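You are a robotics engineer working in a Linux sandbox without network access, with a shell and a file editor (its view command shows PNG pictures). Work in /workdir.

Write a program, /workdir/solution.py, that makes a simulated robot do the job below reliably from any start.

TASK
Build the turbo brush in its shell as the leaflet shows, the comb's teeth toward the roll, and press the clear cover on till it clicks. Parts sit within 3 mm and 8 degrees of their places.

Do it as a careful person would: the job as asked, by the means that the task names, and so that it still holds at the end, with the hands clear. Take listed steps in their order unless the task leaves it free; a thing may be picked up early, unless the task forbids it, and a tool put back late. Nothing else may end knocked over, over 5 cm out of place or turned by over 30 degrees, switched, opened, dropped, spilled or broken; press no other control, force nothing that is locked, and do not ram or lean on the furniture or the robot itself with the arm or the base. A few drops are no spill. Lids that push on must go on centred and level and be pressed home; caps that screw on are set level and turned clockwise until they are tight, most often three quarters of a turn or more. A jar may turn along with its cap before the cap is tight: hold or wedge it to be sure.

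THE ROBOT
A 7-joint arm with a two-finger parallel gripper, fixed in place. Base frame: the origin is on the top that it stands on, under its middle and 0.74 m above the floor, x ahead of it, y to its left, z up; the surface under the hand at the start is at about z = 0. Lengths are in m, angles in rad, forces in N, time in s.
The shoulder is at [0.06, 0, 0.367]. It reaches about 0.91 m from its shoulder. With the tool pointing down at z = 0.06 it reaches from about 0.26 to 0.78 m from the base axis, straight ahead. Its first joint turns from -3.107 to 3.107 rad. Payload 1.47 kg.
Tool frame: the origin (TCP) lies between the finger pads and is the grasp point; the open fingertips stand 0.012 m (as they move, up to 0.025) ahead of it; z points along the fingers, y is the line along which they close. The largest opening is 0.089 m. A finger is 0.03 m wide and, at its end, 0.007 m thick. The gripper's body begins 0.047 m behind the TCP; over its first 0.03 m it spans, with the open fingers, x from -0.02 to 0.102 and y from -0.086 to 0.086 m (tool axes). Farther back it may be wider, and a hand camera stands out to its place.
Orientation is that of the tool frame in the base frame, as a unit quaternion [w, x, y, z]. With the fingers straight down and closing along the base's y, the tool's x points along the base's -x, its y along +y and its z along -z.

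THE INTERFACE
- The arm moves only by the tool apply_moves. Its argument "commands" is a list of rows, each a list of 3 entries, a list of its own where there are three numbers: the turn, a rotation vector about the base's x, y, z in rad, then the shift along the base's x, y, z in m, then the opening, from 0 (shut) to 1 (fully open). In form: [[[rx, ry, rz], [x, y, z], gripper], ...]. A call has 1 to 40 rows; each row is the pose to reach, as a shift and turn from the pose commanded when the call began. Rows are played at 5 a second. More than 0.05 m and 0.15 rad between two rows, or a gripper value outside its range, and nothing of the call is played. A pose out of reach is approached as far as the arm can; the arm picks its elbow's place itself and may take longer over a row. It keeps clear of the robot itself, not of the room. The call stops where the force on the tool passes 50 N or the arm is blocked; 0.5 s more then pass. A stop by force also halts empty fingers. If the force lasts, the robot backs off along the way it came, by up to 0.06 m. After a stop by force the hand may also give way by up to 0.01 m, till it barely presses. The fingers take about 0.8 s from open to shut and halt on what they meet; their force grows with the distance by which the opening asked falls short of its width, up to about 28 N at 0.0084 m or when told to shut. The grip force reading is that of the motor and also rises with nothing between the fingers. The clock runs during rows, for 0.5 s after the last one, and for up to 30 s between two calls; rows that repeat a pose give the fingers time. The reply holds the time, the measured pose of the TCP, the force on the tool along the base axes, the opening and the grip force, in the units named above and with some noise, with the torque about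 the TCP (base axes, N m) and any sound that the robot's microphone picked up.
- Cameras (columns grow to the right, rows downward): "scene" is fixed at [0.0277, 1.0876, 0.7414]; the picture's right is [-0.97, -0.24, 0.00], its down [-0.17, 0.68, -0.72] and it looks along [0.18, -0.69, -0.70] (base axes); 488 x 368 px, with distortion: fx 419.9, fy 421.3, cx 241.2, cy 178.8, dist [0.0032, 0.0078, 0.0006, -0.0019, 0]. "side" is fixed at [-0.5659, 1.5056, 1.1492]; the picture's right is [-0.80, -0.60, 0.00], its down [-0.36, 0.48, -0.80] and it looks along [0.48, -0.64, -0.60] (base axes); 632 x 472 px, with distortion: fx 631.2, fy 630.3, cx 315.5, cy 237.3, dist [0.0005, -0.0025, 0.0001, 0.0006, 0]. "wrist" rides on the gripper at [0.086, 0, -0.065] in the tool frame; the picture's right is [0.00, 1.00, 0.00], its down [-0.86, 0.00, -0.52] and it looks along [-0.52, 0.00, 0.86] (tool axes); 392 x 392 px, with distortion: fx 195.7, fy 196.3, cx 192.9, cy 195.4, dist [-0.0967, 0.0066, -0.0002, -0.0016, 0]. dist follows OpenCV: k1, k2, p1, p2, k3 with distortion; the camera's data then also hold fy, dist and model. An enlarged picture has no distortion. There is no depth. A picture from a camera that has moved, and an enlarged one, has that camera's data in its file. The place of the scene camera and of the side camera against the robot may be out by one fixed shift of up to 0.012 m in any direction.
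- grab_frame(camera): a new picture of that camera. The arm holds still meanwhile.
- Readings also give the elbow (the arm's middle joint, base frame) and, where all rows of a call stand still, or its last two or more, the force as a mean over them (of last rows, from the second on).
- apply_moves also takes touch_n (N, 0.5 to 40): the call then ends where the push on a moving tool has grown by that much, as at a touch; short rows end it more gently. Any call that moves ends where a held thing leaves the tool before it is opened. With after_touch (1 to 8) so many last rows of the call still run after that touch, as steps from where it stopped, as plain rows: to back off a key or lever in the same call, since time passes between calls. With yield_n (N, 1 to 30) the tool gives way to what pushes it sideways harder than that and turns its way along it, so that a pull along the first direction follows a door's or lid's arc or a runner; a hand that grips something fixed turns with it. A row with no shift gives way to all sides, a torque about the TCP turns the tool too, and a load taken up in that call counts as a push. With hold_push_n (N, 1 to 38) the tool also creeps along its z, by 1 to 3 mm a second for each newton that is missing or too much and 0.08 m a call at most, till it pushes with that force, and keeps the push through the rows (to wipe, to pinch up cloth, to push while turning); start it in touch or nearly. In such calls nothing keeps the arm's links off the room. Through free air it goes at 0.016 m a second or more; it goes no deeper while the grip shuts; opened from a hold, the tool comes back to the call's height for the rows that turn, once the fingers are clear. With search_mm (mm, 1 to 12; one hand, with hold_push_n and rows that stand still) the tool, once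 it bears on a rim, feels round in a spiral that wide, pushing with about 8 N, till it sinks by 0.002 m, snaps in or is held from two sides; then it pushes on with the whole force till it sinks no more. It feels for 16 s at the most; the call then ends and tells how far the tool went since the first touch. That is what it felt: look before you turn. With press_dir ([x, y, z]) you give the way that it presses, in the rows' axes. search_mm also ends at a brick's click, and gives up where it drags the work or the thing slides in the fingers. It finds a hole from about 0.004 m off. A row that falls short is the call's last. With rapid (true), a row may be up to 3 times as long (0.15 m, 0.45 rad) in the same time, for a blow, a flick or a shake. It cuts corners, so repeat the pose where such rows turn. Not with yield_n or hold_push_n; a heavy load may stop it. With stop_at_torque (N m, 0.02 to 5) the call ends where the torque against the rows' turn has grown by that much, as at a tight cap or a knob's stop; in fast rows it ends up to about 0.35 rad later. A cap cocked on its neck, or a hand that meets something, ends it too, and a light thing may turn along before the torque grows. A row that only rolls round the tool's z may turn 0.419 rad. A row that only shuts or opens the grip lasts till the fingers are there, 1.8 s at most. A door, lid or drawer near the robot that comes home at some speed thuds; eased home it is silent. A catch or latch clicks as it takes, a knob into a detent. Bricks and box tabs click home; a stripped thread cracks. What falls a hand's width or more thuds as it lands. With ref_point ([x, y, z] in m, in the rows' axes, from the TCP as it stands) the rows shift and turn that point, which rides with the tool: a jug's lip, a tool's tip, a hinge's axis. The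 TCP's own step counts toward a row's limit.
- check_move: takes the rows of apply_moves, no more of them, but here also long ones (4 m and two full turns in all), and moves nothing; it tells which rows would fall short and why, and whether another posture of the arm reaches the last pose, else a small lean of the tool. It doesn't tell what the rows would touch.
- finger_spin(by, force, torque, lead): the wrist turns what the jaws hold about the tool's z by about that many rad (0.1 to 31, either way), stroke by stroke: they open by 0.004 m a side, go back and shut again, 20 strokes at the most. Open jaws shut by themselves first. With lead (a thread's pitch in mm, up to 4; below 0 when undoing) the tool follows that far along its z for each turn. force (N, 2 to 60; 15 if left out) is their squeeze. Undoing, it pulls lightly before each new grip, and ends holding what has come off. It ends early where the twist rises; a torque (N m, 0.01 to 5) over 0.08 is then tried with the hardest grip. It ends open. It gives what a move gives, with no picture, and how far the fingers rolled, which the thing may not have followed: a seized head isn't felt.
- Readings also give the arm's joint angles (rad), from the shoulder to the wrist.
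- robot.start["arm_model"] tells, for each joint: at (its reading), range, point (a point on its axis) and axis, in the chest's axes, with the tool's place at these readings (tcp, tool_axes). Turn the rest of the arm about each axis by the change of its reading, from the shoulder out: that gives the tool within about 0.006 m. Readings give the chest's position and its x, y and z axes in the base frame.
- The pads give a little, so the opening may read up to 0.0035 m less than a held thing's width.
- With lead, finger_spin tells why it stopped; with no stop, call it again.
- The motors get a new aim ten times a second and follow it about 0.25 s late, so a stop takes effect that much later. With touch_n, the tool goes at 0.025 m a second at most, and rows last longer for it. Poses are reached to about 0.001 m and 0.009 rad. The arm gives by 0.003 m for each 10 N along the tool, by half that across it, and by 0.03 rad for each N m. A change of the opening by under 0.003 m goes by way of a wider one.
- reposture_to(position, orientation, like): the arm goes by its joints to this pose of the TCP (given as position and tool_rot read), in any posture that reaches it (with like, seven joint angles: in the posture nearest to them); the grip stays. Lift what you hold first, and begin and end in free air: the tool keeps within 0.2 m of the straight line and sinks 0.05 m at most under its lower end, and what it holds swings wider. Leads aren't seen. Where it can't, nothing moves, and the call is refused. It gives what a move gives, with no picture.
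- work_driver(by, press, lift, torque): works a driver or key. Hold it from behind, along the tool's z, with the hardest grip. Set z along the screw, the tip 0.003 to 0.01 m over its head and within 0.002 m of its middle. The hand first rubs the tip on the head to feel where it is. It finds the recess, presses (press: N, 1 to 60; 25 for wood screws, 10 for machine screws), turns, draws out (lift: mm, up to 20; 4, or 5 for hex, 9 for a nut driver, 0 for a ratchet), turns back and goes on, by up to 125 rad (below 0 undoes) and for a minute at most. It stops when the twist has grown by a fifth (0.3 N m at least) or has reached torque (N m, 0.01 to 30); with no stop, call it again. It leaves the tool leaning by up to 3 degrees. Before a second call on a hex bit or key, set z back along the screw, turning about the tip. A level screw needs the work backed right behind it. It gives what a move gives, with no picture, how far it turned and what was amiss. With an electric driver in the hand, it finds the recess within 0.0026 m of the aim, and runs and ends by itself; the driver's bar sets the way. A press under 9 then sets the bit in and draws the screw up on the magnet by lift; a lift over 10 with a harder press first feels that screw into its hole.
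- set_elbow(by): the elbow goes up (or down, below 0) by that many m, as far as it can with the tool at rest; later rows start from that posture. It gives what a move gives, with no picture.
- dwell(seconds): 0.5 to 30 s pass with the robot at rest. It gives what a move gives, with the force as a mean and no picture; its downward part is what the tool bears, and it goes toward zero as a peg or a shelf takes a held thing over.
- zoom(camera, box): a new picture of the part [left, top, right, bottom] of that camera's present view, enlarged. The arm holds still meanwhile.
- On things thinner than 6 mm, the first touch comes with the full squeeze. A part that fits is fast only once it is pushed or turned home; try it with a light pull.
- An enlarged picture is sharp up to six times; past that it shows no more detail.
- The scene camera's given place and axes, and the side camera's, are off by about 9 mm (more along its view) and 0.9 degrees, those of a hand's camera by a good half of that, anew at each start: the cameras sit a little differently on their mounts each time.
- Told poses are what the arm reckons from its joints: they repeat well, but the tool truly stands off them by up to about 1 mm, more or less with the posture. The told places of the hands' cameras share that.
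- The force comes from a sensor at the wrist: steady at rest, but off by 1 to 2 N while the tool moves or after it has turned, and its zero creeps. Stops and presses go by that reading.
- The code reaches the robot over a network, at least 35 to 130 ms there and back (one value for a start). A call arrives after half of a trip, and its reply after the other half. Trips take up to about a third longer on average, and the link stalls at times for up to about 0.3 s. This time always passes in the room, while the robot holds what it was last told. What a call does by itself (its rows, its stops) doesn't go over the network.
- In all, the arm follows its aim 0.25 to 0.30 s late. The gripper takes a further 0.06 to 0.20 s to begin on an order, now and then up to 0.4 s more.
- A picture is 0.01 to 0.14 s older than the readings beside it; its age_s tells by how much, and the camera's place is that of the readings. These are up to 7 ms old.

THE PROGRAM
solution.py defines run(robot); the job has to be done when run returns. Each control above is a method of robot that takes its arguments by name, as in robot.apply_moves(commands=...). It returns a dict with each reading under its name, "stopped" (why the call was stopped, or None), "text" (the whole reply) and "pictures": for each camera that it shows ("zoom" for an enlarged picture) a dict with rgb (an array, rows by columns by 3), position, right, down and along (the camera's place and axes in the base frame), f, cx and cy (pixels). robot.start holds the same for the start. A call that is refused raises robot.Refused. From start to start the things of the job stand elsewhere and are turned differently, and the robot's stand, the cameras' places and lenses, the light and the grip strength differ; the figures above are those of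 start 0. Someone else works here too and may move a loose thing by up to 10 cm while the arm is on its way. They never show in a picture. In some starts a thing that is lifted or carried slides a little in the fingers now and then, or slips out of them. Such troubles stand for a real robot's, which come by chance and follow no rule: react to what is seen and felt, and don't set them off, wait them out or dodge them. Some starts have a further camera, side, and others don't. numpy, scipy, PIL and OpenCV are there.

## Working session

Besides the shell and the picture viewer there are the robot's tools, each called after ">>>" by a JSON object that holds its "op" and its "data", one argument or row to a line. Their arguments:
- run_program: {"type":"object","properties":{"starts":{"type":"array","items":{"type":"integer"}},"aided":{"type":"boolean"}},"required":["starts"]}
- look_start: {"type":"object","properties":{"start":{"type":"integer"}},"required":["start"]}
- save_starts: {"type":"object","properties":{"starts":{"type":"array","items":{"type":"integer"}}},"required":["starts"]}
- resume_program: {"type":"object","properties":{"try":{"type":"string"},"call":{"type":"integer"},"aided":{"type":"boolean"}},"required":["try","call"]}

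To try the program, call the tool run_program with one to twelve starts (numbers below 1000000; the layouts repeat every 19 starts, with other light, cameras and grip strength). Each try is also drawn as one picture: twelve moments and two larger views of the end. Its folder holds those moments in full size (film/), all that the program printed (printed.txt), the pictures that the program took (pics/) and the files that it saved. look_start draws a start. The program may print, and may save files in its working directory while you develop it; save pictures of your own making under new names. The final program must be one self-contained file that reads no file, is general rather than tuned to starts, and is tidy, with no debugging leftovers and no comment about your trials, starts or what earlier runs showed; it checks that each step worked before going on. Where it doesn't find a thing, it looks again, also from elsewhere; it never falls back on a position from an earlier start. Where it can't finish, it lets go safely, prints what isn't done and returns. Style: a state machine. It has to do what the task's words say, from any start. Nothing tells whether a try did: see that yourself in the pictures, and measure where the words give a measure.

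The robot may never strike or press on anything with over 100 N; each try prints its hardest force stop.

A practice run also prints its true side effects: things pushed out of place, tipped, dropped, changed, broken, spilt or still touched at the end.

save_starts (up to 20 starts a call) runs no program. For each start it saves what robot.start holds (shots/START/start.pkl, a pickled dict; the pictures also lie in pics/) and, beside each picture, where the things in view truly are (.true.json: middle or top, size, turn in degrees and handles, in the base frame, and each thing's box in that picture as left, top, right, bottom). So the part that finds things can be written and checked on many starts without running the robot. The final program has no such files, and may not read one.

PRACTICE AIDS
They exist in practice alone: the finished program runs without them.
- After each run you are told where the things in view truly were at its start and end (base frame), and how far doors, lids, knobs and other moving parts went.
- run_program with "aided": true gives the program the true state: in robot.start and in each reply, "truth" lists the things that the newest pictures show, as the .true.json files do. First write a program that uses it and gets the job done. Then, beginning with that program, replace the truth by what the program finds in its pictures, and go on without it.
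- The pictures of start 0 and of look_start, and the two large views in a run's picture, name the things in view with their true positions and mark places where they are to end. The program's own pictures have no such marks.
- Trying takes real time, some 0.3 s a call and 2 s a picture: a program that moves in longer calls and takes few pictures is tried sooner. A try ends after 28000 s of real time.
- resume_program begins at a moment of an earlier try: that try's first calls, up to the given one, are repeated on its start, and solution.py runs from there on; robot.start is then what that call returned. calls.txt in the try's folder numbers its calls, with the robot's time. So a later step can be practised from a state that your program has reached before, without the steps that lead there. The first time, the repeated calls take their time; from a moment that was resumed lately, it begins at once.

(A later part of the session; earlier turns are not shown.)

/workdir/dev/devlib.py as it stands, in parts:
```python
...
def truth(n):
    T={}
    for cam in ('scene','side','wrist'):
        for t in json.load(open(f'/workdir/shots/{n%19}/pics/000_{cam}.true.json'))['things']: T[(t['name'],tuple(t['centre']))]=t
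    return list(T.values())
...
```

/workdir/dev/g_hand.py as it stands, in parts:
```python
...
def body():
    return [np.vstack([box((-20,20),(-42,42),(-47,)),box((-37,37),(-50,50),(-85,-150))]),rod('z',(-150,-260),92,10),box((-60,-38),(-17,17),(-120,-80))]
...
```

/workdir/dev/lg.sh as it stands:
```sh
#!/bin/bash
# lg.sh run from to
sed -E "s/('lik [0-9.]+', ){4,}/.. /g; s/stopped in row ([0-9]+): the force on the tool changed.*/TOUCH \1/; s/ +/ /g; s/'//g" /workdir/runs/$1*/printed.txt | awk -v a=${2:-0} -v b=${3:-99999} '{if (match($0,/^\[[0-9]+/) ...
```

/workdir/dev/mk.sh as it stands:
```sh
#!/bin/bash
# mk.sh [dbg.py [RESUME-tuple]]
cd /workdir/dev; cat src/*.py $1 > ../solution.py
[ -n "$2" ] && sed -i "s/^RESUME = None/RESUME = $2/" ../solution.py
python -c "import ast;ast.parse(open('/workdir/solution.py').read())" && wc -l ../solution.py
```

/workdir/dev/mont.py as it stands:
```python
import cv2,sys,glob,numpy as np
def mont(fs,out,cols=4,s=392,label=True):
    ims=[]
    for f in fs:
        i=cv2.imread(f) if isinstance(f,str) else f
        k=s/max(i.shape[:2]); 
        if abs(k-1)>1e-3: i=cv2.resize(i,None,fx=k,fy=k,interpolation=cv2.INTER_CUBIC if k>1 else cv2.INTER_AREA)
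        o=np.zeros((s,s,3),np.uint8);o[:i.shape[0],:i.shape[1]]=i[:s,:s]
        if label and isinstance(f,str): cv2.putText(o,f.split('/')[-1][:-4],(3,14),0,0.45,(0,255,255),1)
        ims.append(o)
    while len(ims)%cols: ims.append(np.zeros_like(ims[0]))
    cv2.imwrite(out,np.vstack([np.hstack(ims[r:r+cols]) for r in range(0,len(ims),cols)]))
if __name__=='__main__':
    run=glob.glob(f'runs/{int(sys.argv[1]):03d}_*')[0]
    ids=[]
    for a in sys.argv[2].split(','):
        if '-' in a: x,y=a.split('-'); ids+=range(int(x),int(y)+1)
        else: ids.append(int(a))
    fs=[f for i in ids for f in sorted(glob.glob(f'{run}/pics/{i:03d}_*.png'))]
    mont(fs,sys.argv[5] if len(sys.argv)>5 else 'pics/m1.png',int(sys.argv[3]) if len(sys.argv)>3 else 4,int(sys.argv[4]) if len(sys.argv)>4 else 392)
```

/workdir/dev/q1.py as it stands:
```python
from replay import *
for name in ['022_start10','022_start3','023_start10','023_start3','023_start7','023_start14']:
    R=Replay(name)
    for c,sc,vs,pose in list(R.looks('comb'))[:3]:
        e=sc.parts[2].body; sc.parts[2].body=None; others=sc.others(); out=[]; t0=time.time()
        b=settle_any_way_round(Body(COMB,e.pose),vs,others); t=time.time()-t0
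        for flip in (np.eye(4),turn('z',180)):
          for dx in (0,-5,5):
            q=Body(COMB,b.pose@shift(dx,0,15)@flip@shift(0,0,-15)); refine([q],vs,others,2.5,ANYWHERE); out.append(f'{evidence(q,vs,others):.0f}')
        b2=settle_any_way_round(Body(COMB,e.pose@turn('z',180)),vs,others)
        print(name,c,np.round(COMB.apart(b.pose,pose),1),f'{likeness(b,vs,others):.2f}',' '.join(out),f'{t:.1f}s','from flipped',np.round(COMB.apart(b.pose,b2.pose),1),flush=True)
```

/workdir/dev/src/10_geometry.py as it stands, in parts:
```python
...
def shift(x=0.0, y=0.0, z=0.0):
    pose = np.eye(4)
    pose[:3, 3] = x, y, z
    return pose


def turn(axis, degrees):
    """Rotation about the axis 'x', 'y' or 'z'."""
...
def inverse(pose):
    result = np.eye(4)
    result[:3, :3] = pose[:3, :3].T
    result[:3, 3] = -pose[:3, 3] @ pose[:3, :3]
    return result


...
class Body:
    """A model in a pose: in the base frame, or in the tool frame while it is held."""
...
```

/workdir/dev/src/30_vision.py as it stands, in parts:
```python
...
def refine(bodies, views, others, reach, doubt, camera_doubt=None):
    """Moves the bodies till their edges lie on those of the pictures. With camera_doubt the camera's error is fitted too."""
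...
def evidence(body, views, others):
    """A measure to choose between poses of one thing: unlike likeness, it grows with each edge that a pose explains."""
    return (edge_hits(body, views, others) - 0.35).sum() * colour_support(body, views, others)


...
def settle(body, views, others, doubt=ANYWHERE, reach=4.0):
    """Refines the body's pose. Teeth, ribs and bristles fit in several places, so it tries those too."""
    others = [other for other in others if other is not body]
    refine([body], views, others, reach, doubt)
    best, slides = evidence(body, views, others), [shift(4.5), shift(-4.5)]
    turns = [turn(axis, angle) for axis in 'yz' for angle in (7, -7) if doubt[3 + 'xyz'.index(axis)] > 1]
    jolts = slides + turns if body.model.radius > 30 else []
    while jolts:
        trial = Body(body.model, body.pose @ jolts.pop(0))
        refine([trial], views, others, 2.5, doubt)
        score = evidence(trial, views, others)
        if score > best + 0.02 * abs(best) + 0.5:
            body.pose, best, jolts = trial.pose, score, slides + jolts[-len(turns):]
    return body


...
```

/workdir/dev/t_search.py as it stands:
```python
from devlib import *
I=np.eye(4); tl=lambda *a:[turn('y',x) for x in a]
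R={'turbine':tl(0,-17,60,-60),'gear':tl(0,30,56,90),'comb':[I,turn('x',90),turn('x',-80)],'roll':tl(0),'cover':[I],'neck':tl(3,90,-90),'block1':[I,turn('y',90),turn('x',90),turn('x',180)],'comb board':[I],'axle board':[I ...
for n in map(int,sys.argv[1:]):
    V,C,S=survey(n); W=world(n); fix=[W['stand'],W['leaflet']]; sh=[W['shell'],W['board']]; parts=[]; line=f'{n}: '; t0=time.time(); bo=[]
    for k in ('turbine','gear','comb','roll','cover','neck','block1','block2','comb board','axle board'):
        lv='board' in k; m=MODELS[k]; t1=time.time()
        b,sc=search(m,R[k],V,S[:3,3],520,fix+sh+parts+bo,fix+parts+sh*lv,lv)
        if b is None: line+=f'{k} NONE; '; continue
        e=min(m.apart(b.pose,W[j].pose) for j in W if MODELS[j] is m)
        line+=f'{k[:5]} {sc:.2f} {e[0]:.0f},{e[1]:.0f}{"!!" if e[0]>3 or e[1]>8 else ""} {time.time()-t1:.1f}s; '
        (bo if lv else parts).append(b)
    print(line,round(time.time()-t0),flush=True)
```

```bash
cd /workdir/dev; export OMP_NUM_THREADS=1 OPENBLAS_NUM_THREADS=1; python - <<'E'
def sub(f,a,b):
    s=open(f).read(); assert s.count(a)==1,(f,a,s.count(a)); open(f,'w').write(s.replace(a,b))
sub('src/30_vision.py',"""    best, slides = evidence(body, views, others), [shift(4.5), shift(-4.5)]
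    turns = [turn(axis, angle) for axis in 'yz' for angle in (7, -7) if doubt[3 + 'xyz'.index(axis)] > 1]
    jolts = slides + turns if body.model.radius > 30 else []
    while jolts:
        trial = Body(body.model, body.pose @ jolts.pop(0))
        refine([trial], views, others, 2.5, doubt)
        score = evidence(trial, views, others)
        if score > best + 0.02 * abs(best) + 0.5:
            body.pose, best, jolts = trial.pose, score, slides + jolts[-len(turns):]
    return body
""","""    pivot = shift(*body.model.centre)
    jolts = [(shift(side * step), 1.5) for step in (1.7, 3.4, 5) for side in (1, -1)]
    jolts += [(pivot @ turn(axis, side * 7) @ inverse(pivot), 3.0) for axis in 'xyz' for side in (1, -1)
              if doubt[3 + 'xyz'.index(axis)] > 1 and not (axis == 'x' and body.model.spins)]
    best, untried = evidence(body, views, others), list(jolts)
    while untried:
        jolt, reach = untried.pop(0)
        trial = Body(body.model, body.pose @ jolt)
        refine([trial], views, others, reach, doubt)
        score = evidence(trial, views, others)
        if score > best + 0.03 * abs(best) + 0.5:
            body.pose, best, untried = trial.pose, score, list(jolts)
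    return body
""")
E
python q1.py; python - <<'E'
import sys; sys.path.insert(0,'/workdir/dev')
from devlib import *
for t in truth(7): print(t['name'],t['centre'],t.get('size'),t.get('yaw'))
E
```

```text
022_start10 124 [0.1 0.2] 0.83 443 371 390 162 85 120 1.6s from flipped [0. 0.]
022_start3 126 [0.1 0.2] 0.78 262 234 222 66 55 41 2.3s from flipped [0. 0.]
023_start10 132 [5.  0.3] 0.86 468 394 408 178 154 108 1.8s from flipped [0. 0.]
023_start10 194 [0.2 0.1] 0.80 356 290 294 173 128 145 3.5s from flipped [0. 0.]
023_start10 225 [0.3 0.1] 0.77 341 280 292 122 108 82 1.4s from flipped [0. 0.]
023_start3 132 [0.4 0.3] 0.75 254 252 229 97 58 33 1.1s from flipped [0.2 0. ]
023_start3 183 [  4.2 179.5] 0.65 361 264 270 164 92 113 1.6s from flipped [0. 0.]
023_start3 221 [0.1 0.1] 0.75 468 347 360 196 121 195 1.8s from flipped [0. 0.]
023_start7 132 [0.2 0.2] 0.78 375 305 336 144 94 145 2.3s from flipped [0. 0.]
023_start7 163 [0.1 0.2] 0.82 391 335 327 156 143 125 1.3s from flipped [0. 0.]
023_start14 132 [0.1 0.3] 0.85 467 380 415 121 62 121 1.6s from flipped [0. 0.]
023_start14 163 [0.3 0.1] 0.79 365 302 310 131 103 95 1.3s from flipped [0. 0.]
red comb [0.232, -0.255, 0.024] [0.1, 0.007, 0.03] -179.0
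bearing block [0.493, -0.126, 0.013] [0.008, 0.016, 0.025] -37.0
bearing block [0.369, -0.166, 0.013] [0.008, 0.016, 0.025] 67.0
small brush roll [0.693, -0.19, 0.034] [0.148, 0.033, 0.033] -179.0
green turbine [0.696, -0.27, 0.034] [0.089, 0.043, 0.043] -179.0
orange gear [0.74, -0.36, 0.034] [0.03, 0.034, 0.034] -179.0
hose neck [0.489, -0.395, 0.019] [0.041, 0.066, 0.041] -35.0
clear turbo brush cover [0.258, -0.367, 0.029] [0.172, 0.136, 0.058] 178.0
turbo brush shell [0.495, -0.258, 0.026] [0.172, 0.164, 0.033] 180.0
axle board [0.694, -0.285, 0.019] [0.17, 0.26, 0.037] -179.0
comb board [0.231, -0.225, 0.011] [0.15, 0.1, 0.022] -179.0
turbo brush leaflet [0.544, -0.567, 0.133] [0.42, 0.193, 0.265] 178.0
```

```bash
cd /workdir; for r in 023_start3 023_start7 023_start10 023_start14; do echo == $r; W=200 dev/lg.sh $r | grep -E "LOOK|CALIB|slipped|PICK|CARRY" | grep -v "^\[.*    " | cut -c1-190 | head -42; done | grep -E "==|comb|CALIB|slipped"
```

```text
== 023_start3
[11 t6 r11] FIND_SHELL earing block [sea 0.45, set 0.68] -> CALIBRATE
[26 t29 r25] CALIBRATE earing block shell [555.34 208.69 0.01 0.02 -0.04 -0.02] err [ 5.97 -2.68 21.15 -8.98 -2.83 0.95] -> SURVEY
[132 t184 r202] LOOK comb [182.8 -76.49 10.67 0.47 -0.62 8.83] off seat [182.5 8.9] [set 0.79, sea 0.78] -> PLAN
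[132 t184 r202] PLAN comb cost 0.0 w 3 seat True grip [-0. 0. 47.29] lean 1 0 -> PICK
[141 t200 r215] PICK comb [edge 0.72] -> CARRY
CARRY: the comb has slipped out
[183 t250 r285] LOOK comb [ -1.79 -55.19 24.58 -74. -68.02 82.08] off seat [ 20.1 129.8] [set 0.70, sea 0.67] -> PLAN
[221 t297 r340] LOOK comb [-31.61 -58.02 25.17 58.68 79.71 64.5 ] off seat [ 20. 118.1] [set 0.79, sea 0.79] -> PLAN
[259 t343 r394] LOOK comb [ -1.77 -54.99 24. -73.27 -66.73 82.94] off seat [ 20.3 129.2] [set 0.83, sea 0.83] -> PLAN
[297 t390 r450] LOOK comb [-31.36 -57.97 25.05 -81.45 60.04 -72.12] off seat [ 20.2 124.2] [set 0.79, sea 0.78] -> PLAN
[335 t440 r511] LOOK comb [ -2.3 -55.6 20.7 -72.27 -62.55 86.49] off seat [ 21.2 128.9] [set 0.71, sea 0.72] -> PLAN
[373 t490 r579] LOOK comb [-31.29 -57.99 25.35 -81.46 60.09 -72.09] off seat [ 20. 124.3] [set 0.77, sea 0.74] -> PLAN
[411 t537 r639] LOOK comb [-31.69 -58.15 25.02 -80.27 59.03 -72.73] off seat [ 20.2 123.4] [set 0.83, sea 0.78] -> PLAN
[449 t585 r702] LOOK comb [-31.5 -58.01 25.43 58.74 79.74 64.49] off seat [ 19.9 118.2] [set 0.80, sea 0.80] -> PLAN
== 023_start7
[11 t6 r9] FIND_SHELL earing block [sea 0.50, set 0.67] -> CALIBRATE
[26 t28 r24] CALIBRATE earing block shell [ 495.41 -258.21 -0.02 0.03 0.05 -179.96] err [ 3.73 -2.67 -13.42 -3.35 -1.82 0.35] -> SURVEY
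[132 t182 r200] LOOK comb [263.44 -5.54 10.2 -0.82 -0.1 0.96] off seat [271. 1.3] [set 0.69, sea 0.79] -> PLAN
[132 t182 r200] PLAN comb cost 0.1 w 3 seat True grip [-0. 0. 47.29] lean 1 0 -> PICK
[141 t198 r212] PICK comb [edge 0.85] -> CARRY
[145 t205 r220] CARRY comb [hand 0.73 [ 0. -0.1 0.3 -0.7 0.1 0.1]] -> SET_DOWN
[157 t222 r236] LET_GO comb -> LOOK
[163 t229 r243] LOOK comb [ 0.97 -68.48 13.71 0.09 -0.08 0.22] off seat [1.3 0.3] [set 0.85, sea 0.57] -> LOOK
== 023_start10
[11 t7 r11] FIND_SHELL earing block [sea 0.67, set 0.70] -> CALIBRATE
[26 t27 r24] CALIBRATE earing block shell [ 461.78 96.98 0.05 -0.03 0. -135.19] err [ 0.97 -1.16 3.34 -7.64 -4.97 7.28] -> SURVEY
[132 t177 r204] LOOK comb [202.68 -22.36 9.67 -0.52 -0.2 21.23] off seat [207.3 21.2] [set 0.75, sea 0.77] -> PLAN
[132 t177 r205] PLAN comb cost 0.5 w 3 seat True grip [-0. 0. 47.29] lean 1 0 -> PICK
[141 t194 r217] PICK comb [edge 0.74] -> CARRY
[145 t200 r224] CARRY comb [hand 0.65 [-0.3 -0.1 0.3 -0.4 -0.1 0.3]] -> SET_DOWN
SET_DOWN: the comb has slipped out
[194 t264 r302] LOOK comb [ -2.12 -68.94 20.43 -0.02 7.62 0.15] off seat [7.3 7.6] [set 0.54, sea 0.80] -> PLAN
[194 t264 r302] PLAN comb cost 0.0 w 3 seat True grip [-0. 0. 47.29] lean 8 0 -> PICK
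[203 t283 r311] PICK comb [edge 0.84] -> CARRY
[207 t288 r316] CARRY comb [hand 0.79 [ 0.4 -0.2 -0. -0.5 0.2 0.4]] -> SET_DOWN
[219 t304 r329] LET_GO comb -> LOOK
[225 t310 r334] LOOK comb [ -0.47 -69.16 14.34 -0.53 -0.25 0.19] off seat [1.4 0.6] [set 0.74, sea 0.00] -> LOOK
== 023_start14
[11 t7 r11] FIND_SHELL earing block [sea 0.49, set 0.67] -> CALIBRATE
[26 t28 r25] CALIBRATE earing block shell [ 461.22 97.13 0.02 0.06 0.07 -134.9 ] err [ 1.16 0.82 7.72 1.1 -2.76 -1.71] -> SURVEY
[132 t180 r203] LOOK comb [277.78 -13.12 9.99 -0.41 0.13 -11.84] off seat [283.8 11.8] [set 0.84, sea 0.84] -> PLAN
[132 t180 r203] PLAN comb cost 0.6 w 3 seat True grip [-3.57 0. 46.97] lean 10 10 -> PICK
[141 t199 r217] PICK comb [edge 0.82] -> CARRY
[145 t207 r225] CARRY comb [hand 0.79 [ 0.1 0.2 0.4 -0.1 0. -0.1]] -> SET_DOWN
[157 t224 r240] LET_GO comb -> LOOK
[163 t231 r246] LOOK comb [ -0.28 -69.14 14.12 -0.28 0.17 -0.29] off seat [1.1 0.4] [set 0.76, sea 0.00] -> LOOK
```

```bash
cd /workdir; for r in 023_start3 023_start7 023_start10 023_start14; do echo == $r; W=200 dev/lg.sh $r | grep -E "LOOK |REVIEW" | grep -E "^\[[0-9 tr]*\] (LOOK|REVIEW)" | sed -E 's/^\[[0-9]+ t[0-9]+ r[0-9]+\] //' | cut -c1-110 | head -20; done
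```

```text
== 023_start3
LOOK earing block [187.05 -11.38 0.42 0.07 -0.04 25.78] off seat [257. 25.8] [set 0.82] -> PLAN
LOOK earing block [ -67.45 -46.32 13.53 -0.37 -1.34 -179.88] off seat [0.6 0.9] [set 0.81] -> LOOK
LOOK earing block [-14.02 122.26 0.28 -0.14 0.2 60.62] off seat [187.3 60.6] [set 0.67] -> PLAN
LOOK earing block [ 67.73 -45.9 13.62 0.39 0.95 179.94] off seat [0.8 0.7] [set 0.82] -> LOOK
LOOK comb [182.8 -76.49 10.67 0.47 -0.62 8.83] off seat [182.5 8.9] [set 0.79, sea 0.78] -> PLAN
LOOK comb [ -1.79 -55.19 24.58 -74. -68.02 82.08] off seat [ 20.1 129.8] [set 0.70, sea 0.67] -> PLAN
LOOK comb [-31.61 -58.02 25.17 58.68 79.71 64.5 ] off seat [ 20. 118.1] [set 0.79, sea 0.79] -> PLAN
LOOK comb [ -1.77 -54.99 24. -73.27 -66.73 82.94] off seat [ 20.3 129.2] [set 0.83, sea 0.83] -> PLAN
LOOK comb [-31.36 -57.97 25.05 -81.45 60.04 -72.12] off seat [ 20.2 124.2] [set 0.79, sea 0.78] -> PLAN
LOOK comb [ -2.3 -55.6 20.7 -72.27 -62.55 86.49] off seat [ 21.2 128.9] [set 0.71, sea 0.72] -> PLAN
LOOK comb [-31.29 -57.99 25.35 -81.46 60.09 -72.09] off seat [ 20. 124.3] [set 0.77, sea 0.74] -> PLAN
LOOK comb [-31.69 -58.15 25.02 -80.27 59.03 -72.73] off seat [ 20.2 123.4] [set 0.83, sea 0.78] -> PLAN
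LOOK comb [-31.5 -58.01 25.43 58.74 79.74 64.49] off seat [ 19.9 118.2] [set 0.80, sea 0.80] -> PLAN
== 023_start7
LOOK earing block [126.35 -91.86 -0.11 0.12 -0.05 66.39] off seat [199.4 66.4] [set 0.83] -> PLAN
LOOK earing block [-68.67 -45.86 13.35 0.55 -0.12 0.64] off seat [1.4 0.9] [set 0.85] -> LOOK
LOOK earing block [ 2.25 -131.3 0.25 0.19 -0.48 143.38] off seat [108.1 36.6] [set 0.86] -> PLAN
LOOK earing block [ 67.58 -45.12 13.71 0.74 1.4 -179.81] off seat [1. 1.] [set 0.79] -> LOOK
LOOK comb [263.44 -5.54 10.2 -0.82 -0.1 0.96] off seat [271. 1.3] [set 0.69, sea 0.79] -> PLAN
LOOK comb [ 0.97 -68.48 13.71 0.09 -0.08 0.22] off seat [1.3 0.3] [set 0.85, sea 0.57] -> LOOK
LOOK brush roll [-198.21 -67.61 33.97 0.03 -0.13 0.55] off seat [199.5 0.6] [set 0.73] -> PLAN
LOOK brush roll [ 0.08 -47.11 27.97 -40. -0.07 0.25] off seat [1.1 0.2] [set 0.73] -> LOOK
LOOK gear [-245.13 101.68 34.25 0.03 -0.23 0.13] off seat [222.5 0.3] [set 0.76] -> PLAN
LOOK gear [-56.07 -15.75 36.4 -0. -0.07 0.98] off seat [0.8 1. ] [set 0.78] -> LOOK
LOOK turbine [-200.22 12.29 34.33 0.03 0.11 0.61] off seat [183.9 0.6] [set 0.77] -> PLAN
LOOK turbine [-16.01 11.3 36.66 10. 0.02 0.19] off seat [1.1 0.2] [set 0.79] -> LOOK
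LOOK hose neck [ 5.92 137.41 19.58 2.94 1.41 -125.28] off seat [ 67. 144.6] [set 0.80] -> PLAN
LOOK hose neck [-0.08 72.02 35.32 0.21 -0.21 90.01] off seat [0.6 0.3] [set 0.74] -> LOOK
LOOK cover [236.89 108.74 -0.7 -0.29 -0.66 -1.75] off seat [267.5 1.9] -> REVIEW
REVIEW cover [1. 1.] [0.7 1. ] [0.8 0.5] [0.7 0.3] [0.3 1. ] [0.7 0.4] [0.8 0.5] [.. lik 0.78] -> LOOK
LOOK cover [237.01 108.57 -0.56 0.31 0.06 -1.53] off seat [267.6 1.6] [set 0.50, sea 0.50] -> PLAN
LOOK cover [ 0.21 -13.29 20.86 0.28 -0.16 0.43] off seat [0.6 0.5] [set 0.54, sea 0.53] -> PARK
== 023_start10
LOOK earing block [ 36.25 -182.05 0.07 0.18 -0.05 -88.11] off seat [171.5 88.1] [set 0.85] -> PLAN
LOOK earing block [ -67.45 -45.81 14.02 -0.02 0.14 -179.89] off seat [1. 0.2] [set 0.86] -> LOOK
LOOK earing block [143.56 -74.44 9.58 -0.18 0.03 86.65] off seat [81.4 86.6] [set 0.87] -> PLAN
LOOK earing block [ 67.44 -45.47 13.31 0.37 0.18 179.54] off seat [0.7 0.5] [set 0.86] -> LOOK
LOOK comb [202.68 -22.36 9.67 -0.52 -0.2 21.23] off seat [207.3 21.2] [set 0.75, sea 0.77] -> PLAN
LOOK comb [ -2.12 -68.94 20.43 -0.02 7.62 0.15] off seat [7.3 7.6] [set 0.54, sea 0.80] -> PLAN
LOOK comb [ -0.47 -69.16 14.34 -0.53 -0.25 0.19] off seat [1.4 0.6] [set 0.74, sea 0.00] -> LOOK
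LOOK brush roll [-217.51 -110.35 34.66 0.01 0.05 5.72] off seat [226.9 5.7] [set 0.73] -> PLAN
LOOK brush roll [-216.07 -76.08 25.81 0.01 -0.07 3.72] off seat [218.2 3.7] [set 0.77] -> PLAN
LOOK brush roll [ 1.06 -46.93 28.53 -40. -0.04 0.01] off seat [1.5 0. ] [set 0.74] -> LOOK
LOOK gear [-279.69 54.28 34.9 0.03 -0.27 5.84] off seat [234.2 5.8] [set 0.70] -> PLAN
LOOK gear [-56.49 -16.16 36.68 0. 0.27 -0.09] off seat [1. 0.3] [set 0.70] -> LOOK
LOOK turbine [-227.14 -30.57 34.69 0. 0.23 5.69] off seat [214.8 5.7] [set 0.77] -> PLAN
LOOK turbine [-17.41 11.03 36.41 10. -0.06 0.01] off seat [1.3 0.1] [set 0.75] -> LOOK
LOOK hose neck [-114.81 101.97 20.04 3.65 1.86 -118.02] off seat [119.5 151.8] [set 0.79] -> PLAN
LOOK hose neck [-0.6 72.8 35.3 0.06 -0.06 90.09] off seat [0.7 0.1] [set 0.84] -> LOOK
LOOK cover [248.36 117.56 0.53 0.28 -0.08 -4.94] off seat [281.7 4.9] -> REVIEW
REVIEW cover [1. 1.] [1.2 0.8] [1. 0.7] [1.4 0.1] [0.4 0.3] [1.2 0.1] [0.3 0.2] [.. lik 0.75] -> LOOK
LOOK cover [247.21 118.89 -1.17 0.09 0.89 -5.07] off seat [281.9 5.2] [set 0.46, sea 0.46] -> PLAN
LOOK cover [ 0.62 -14.46 19.96 -0.29 -0.67 0.1 ] off seat [1.1 0.7] [set 0.49, sea 0.00] -> PARK
== 023_start14
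LOOK earing block [ 121.27 -207.55 0.49 -0.19 -0.11 -69.8 ] off seat [248.6 69.8] [set 0.84] -> PLAN
LOOK earing block [-67.86 -45.94 13.55 0.11 0.09 0.28] off seat [0.8 0.3] [set 0.86] -> LOOK
LOOK earing block [ 85.77 -122.74 0.57 -0.12 0.17 52.35] off seat [79.9 52.3] [set 0.90] -> PLAN
LOOK earing block [ 67.46 -45.45 14.28 -0.4 -0.36 179.41] off seat [1.4 0.7] [set 0.78] -> LOOK
LOOK comb [277.78 -13.12 9.99 -0.41 0.13 -11.84] off seat [283.8 11.8] [set 0.84, sea 0.84] -> PLAN
LOOK comb [ -0.28 -69.14 14.12 -0.28 0.17 -0.29] off seat [1.1 0.4] [set 0.76, sea 0.00] -> LOOK
LOOK brush roll [-230.98 -147.16 34.25 0.11 0.18 -11.33] off seat [252.2 11.3] [set 0.75] -> PLAN
LOOK brush roll [ 0.01 -46.36 28.18 -40. 0.28 -0.02] off seat [0.4 0.3] [set 0.72] -> LOOK
LOOK gear [-241.37 28.89 34.31 0.04 -0.04 -11.44] off seat [190.5 11.4] [set 0.66] -> PLAN
LOOK gear [-56.75 -15.39 35.93 -0. 0.05 0.47] off seat [0.8 0.5] [set 0.69] -> LOOK
LOOK turbine [-216.4 -67.9 33.93 0.07 0.29 -11.54] off seat [215.1 11.5] [set 0.72] -> PLAN
LOOK turbine [-16.74 11.34 36.52 10. 0.14 0.19] off seat [1. 0.2] [set 0.73] -> LOOK
LOOK hose neck [-284.29 219.26 19.37 -1.73 2.43 82.31] off seat [320.3 8.1] [set 0.79] -> PLAN
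LOOK hose neck [-0.12 72.47 35.53 0.07 -0.07 90. ] off seat [0.2 0.1] [set 0.84] -> LOOK
LOOK cover [246.71 109.69 -1.11 -0.08 0.27 -1.14] off seat [277. 1.2] -> REVIEW
REVIEW cover [0.5 0.9] [0.5 0.3] [0.5 0.5] [0.3 0.1] [0.7 0.3] [0.9 0.4] [0.4 0.9] [.. lik 0.70] -> LOOK
LOOK cover [247.18 109.58 -1.13 0.32 0.72 -0.97] off seat [277.5 1.3] [set 0.47, sea 0.47] -> PLAN
LOOK cover [ -1.11 -13.25 19.79 1.27 1.24 0.33] off seat [1.3 1.8] [set 0.49, sea 0.49] -> PARK
```

```bash
cd /workdir/dev; export OMP_NUM_THREADS=1 OPENBLAS_NUM_THREADS=1; (python t_search.py 0 1 2 4 5 6 > /tmp/s1.txt 2>&1 &) ; python t_search.py 8 9 11 12 17 18 > /tmp/s2.txt 2>&1; sleep 20; cat /tmp/s1.txt /tmp/s2.txt
```

```text
0: turbi 0.68 0,0 3.1s; gear 0.73 0,0 2.7s; comb 0.77 0,0 2.3s; roll 0.73 0,0 2.0s; cover 0.55 2,2 3.5s; neck 0.74 0,0 2.4s; block 0.84 0,0 5.3s; block 0.83 0,0 6.7s; comb  0.71 0,0 1.9s; axle  0.61 0,0 3.3s;  33
1: turbi 0.66 0,0 2.3s; gear 0.68 0,0 2.4s; comb 0.77 0,0 2.8s; roll 0.72 0,0 2.1s; cover 0.52 0,0 2.6s; neck 0.67 0,0 2.5s; block 0.79 0,4 4.7s; block 0.76 0,1 4.9s; comb  0.66 0,0 1.4s; axle  0.60 0,0 2.3s;  28
2: turbi 0.63 1,0 3.8s; gear 0.67 0,0 3.7s; comb 0.73 0,0 3.0s; roll 0.65 0,0 3.0s; cover 0.48 1,2 4.0s; neck 0.68 0,0 2.9s; block 0.79 0,0 4.9s; block 0.74 0,0 4.5s; comb  0.65 0,0 1.4s; axle  0.58 0,0 2.4s;  34
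4: turbi 0.66 0,0 2.3s; gear 0.74 0,0 2.0s; comb 0.70 0,0 2.5s; roll 0.66 0,0 2.1s; cover 0.51 1,1 3.1s; neck 0.70 0,0 2.7s; block 0.73 0,0 4.1s; block 0.66 1,1 4.0s; comb  0.67 0,0 1.3s; axle  0.56 0,0 3.7s;  28
5: turbi 0.68 0,0 2.3s; gear 0.70 0,0 1.9s; comb 0.67 3,0 2.0s; roll 0.71 0,0 2.2s; cover 0.51 1,1 3.4s; neck 0.71 0,0 3.8s; block 0.78 0,0 4.9s; block 0.76 0,0 4.5s; comb  0.65 0,0 1.2s; axle  0.57 0,0 2.9s;  29
6: turbi 0.69 0,0 2.4s; gear 0.76 0,0 1.9s; comb 0.74 1,1 2.3s; roll 0.76 0,0 1.8s; cover 0.57 1,0 3.0s; neck 0.76 0,0 2.7s; block 0.84 0,1 4.1s; block 0.82 0,0 4.1s; comb  0.73 0,0 1.1s; axle  0.61 0,0 2.1s;  26
8: turbi 0.68 0,0 2.4s; gear 0.70 0,0 2.2s; comb 0.67 0,1 3.7s; roll 0.72 0,0 2.9s; cover 0.53 1,1 5.0s; neck 0.72 0,0 4.0s; block 0.83 0,0 5.0s; block 0.72 0,1 4.5s; comb  0.67 0,0 1.3s; axle  0.61 0,0 2.5s;  34
9: turbi 0.68 0,0 3.1s; gear 0.69 0,0 2.0s; comb 0.73 0,0 2.4s; roll 0.72 0,0 2.0s; cover 0.59 0,1 2.8s; neck 0.38 6,84!! 1.8s; block 0.78 0,0 4.3s; block 0.76 0,0 3.8s; comb  0.77 0,0 1.3s; axle  0.58 0,0 2.3s;  26
11: turbi 0.61 0,0 2.3s; gear 0.65 0,0 2.7s; comb 0.79 0,0 2.8s; roll 0.67 0,0 2.6s; cover 0.51 0,0 4.2s; neck 0.68 0,0 4.4s; block 0.77 0,0 4.1s; block 0.69 0,0 2.8s; comb  0.71 0,0 1.2s; axle  0.57 0,0 2.4s;  30
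12: turbi 0.68 0,0 1.6s; gear 0.72 0,1 2.1s; comb 0.63 1,0 2.0s; roll 0.68 0,0 1.4s; cover 0.48 0,0 3.2s; neck 0.69 2,3 2.0s; block 0.75 0,1 3.9s; block 0.73 1,1 3.6s; comb  0.64 0,0 1.2s; axle  0.57 0,0 1.7s;  23
17: turbi 0.68 0,0 2.5s; gear 0.66 0,1 2.1s; comb 0.61 3,0 1.9s; roll 0.70 0,0 1.8s; cover 0.54 0,0 3.1s; neck 0.60 7,2!! 3.8s; block 0.71 0,1 4.6s; block 0.71 1,2 4.2s; comb  0.57 0,0 1.2s; axle  0.56 0,0 2.6s;  28
18: turbi 0.66 0,0 2.3s; gear 0.61 0,0 2.2s; comb 0.67 1,0 3.1s; roll 0.71 0,0 2.6s; cover 0.52 1,0 3.6s; neck 0.58 4,2!! 2.7s; block 0.76 0,1 3.5s; block 0.74 0,1 3.7s; comb  0.66 0,0 1.2s; axle  0.58 0,0 2.3s;  27
```

```bash
cd /workdir/dev; ./mk.sh dbg.py
```

```text
1666 ../solution.py
```

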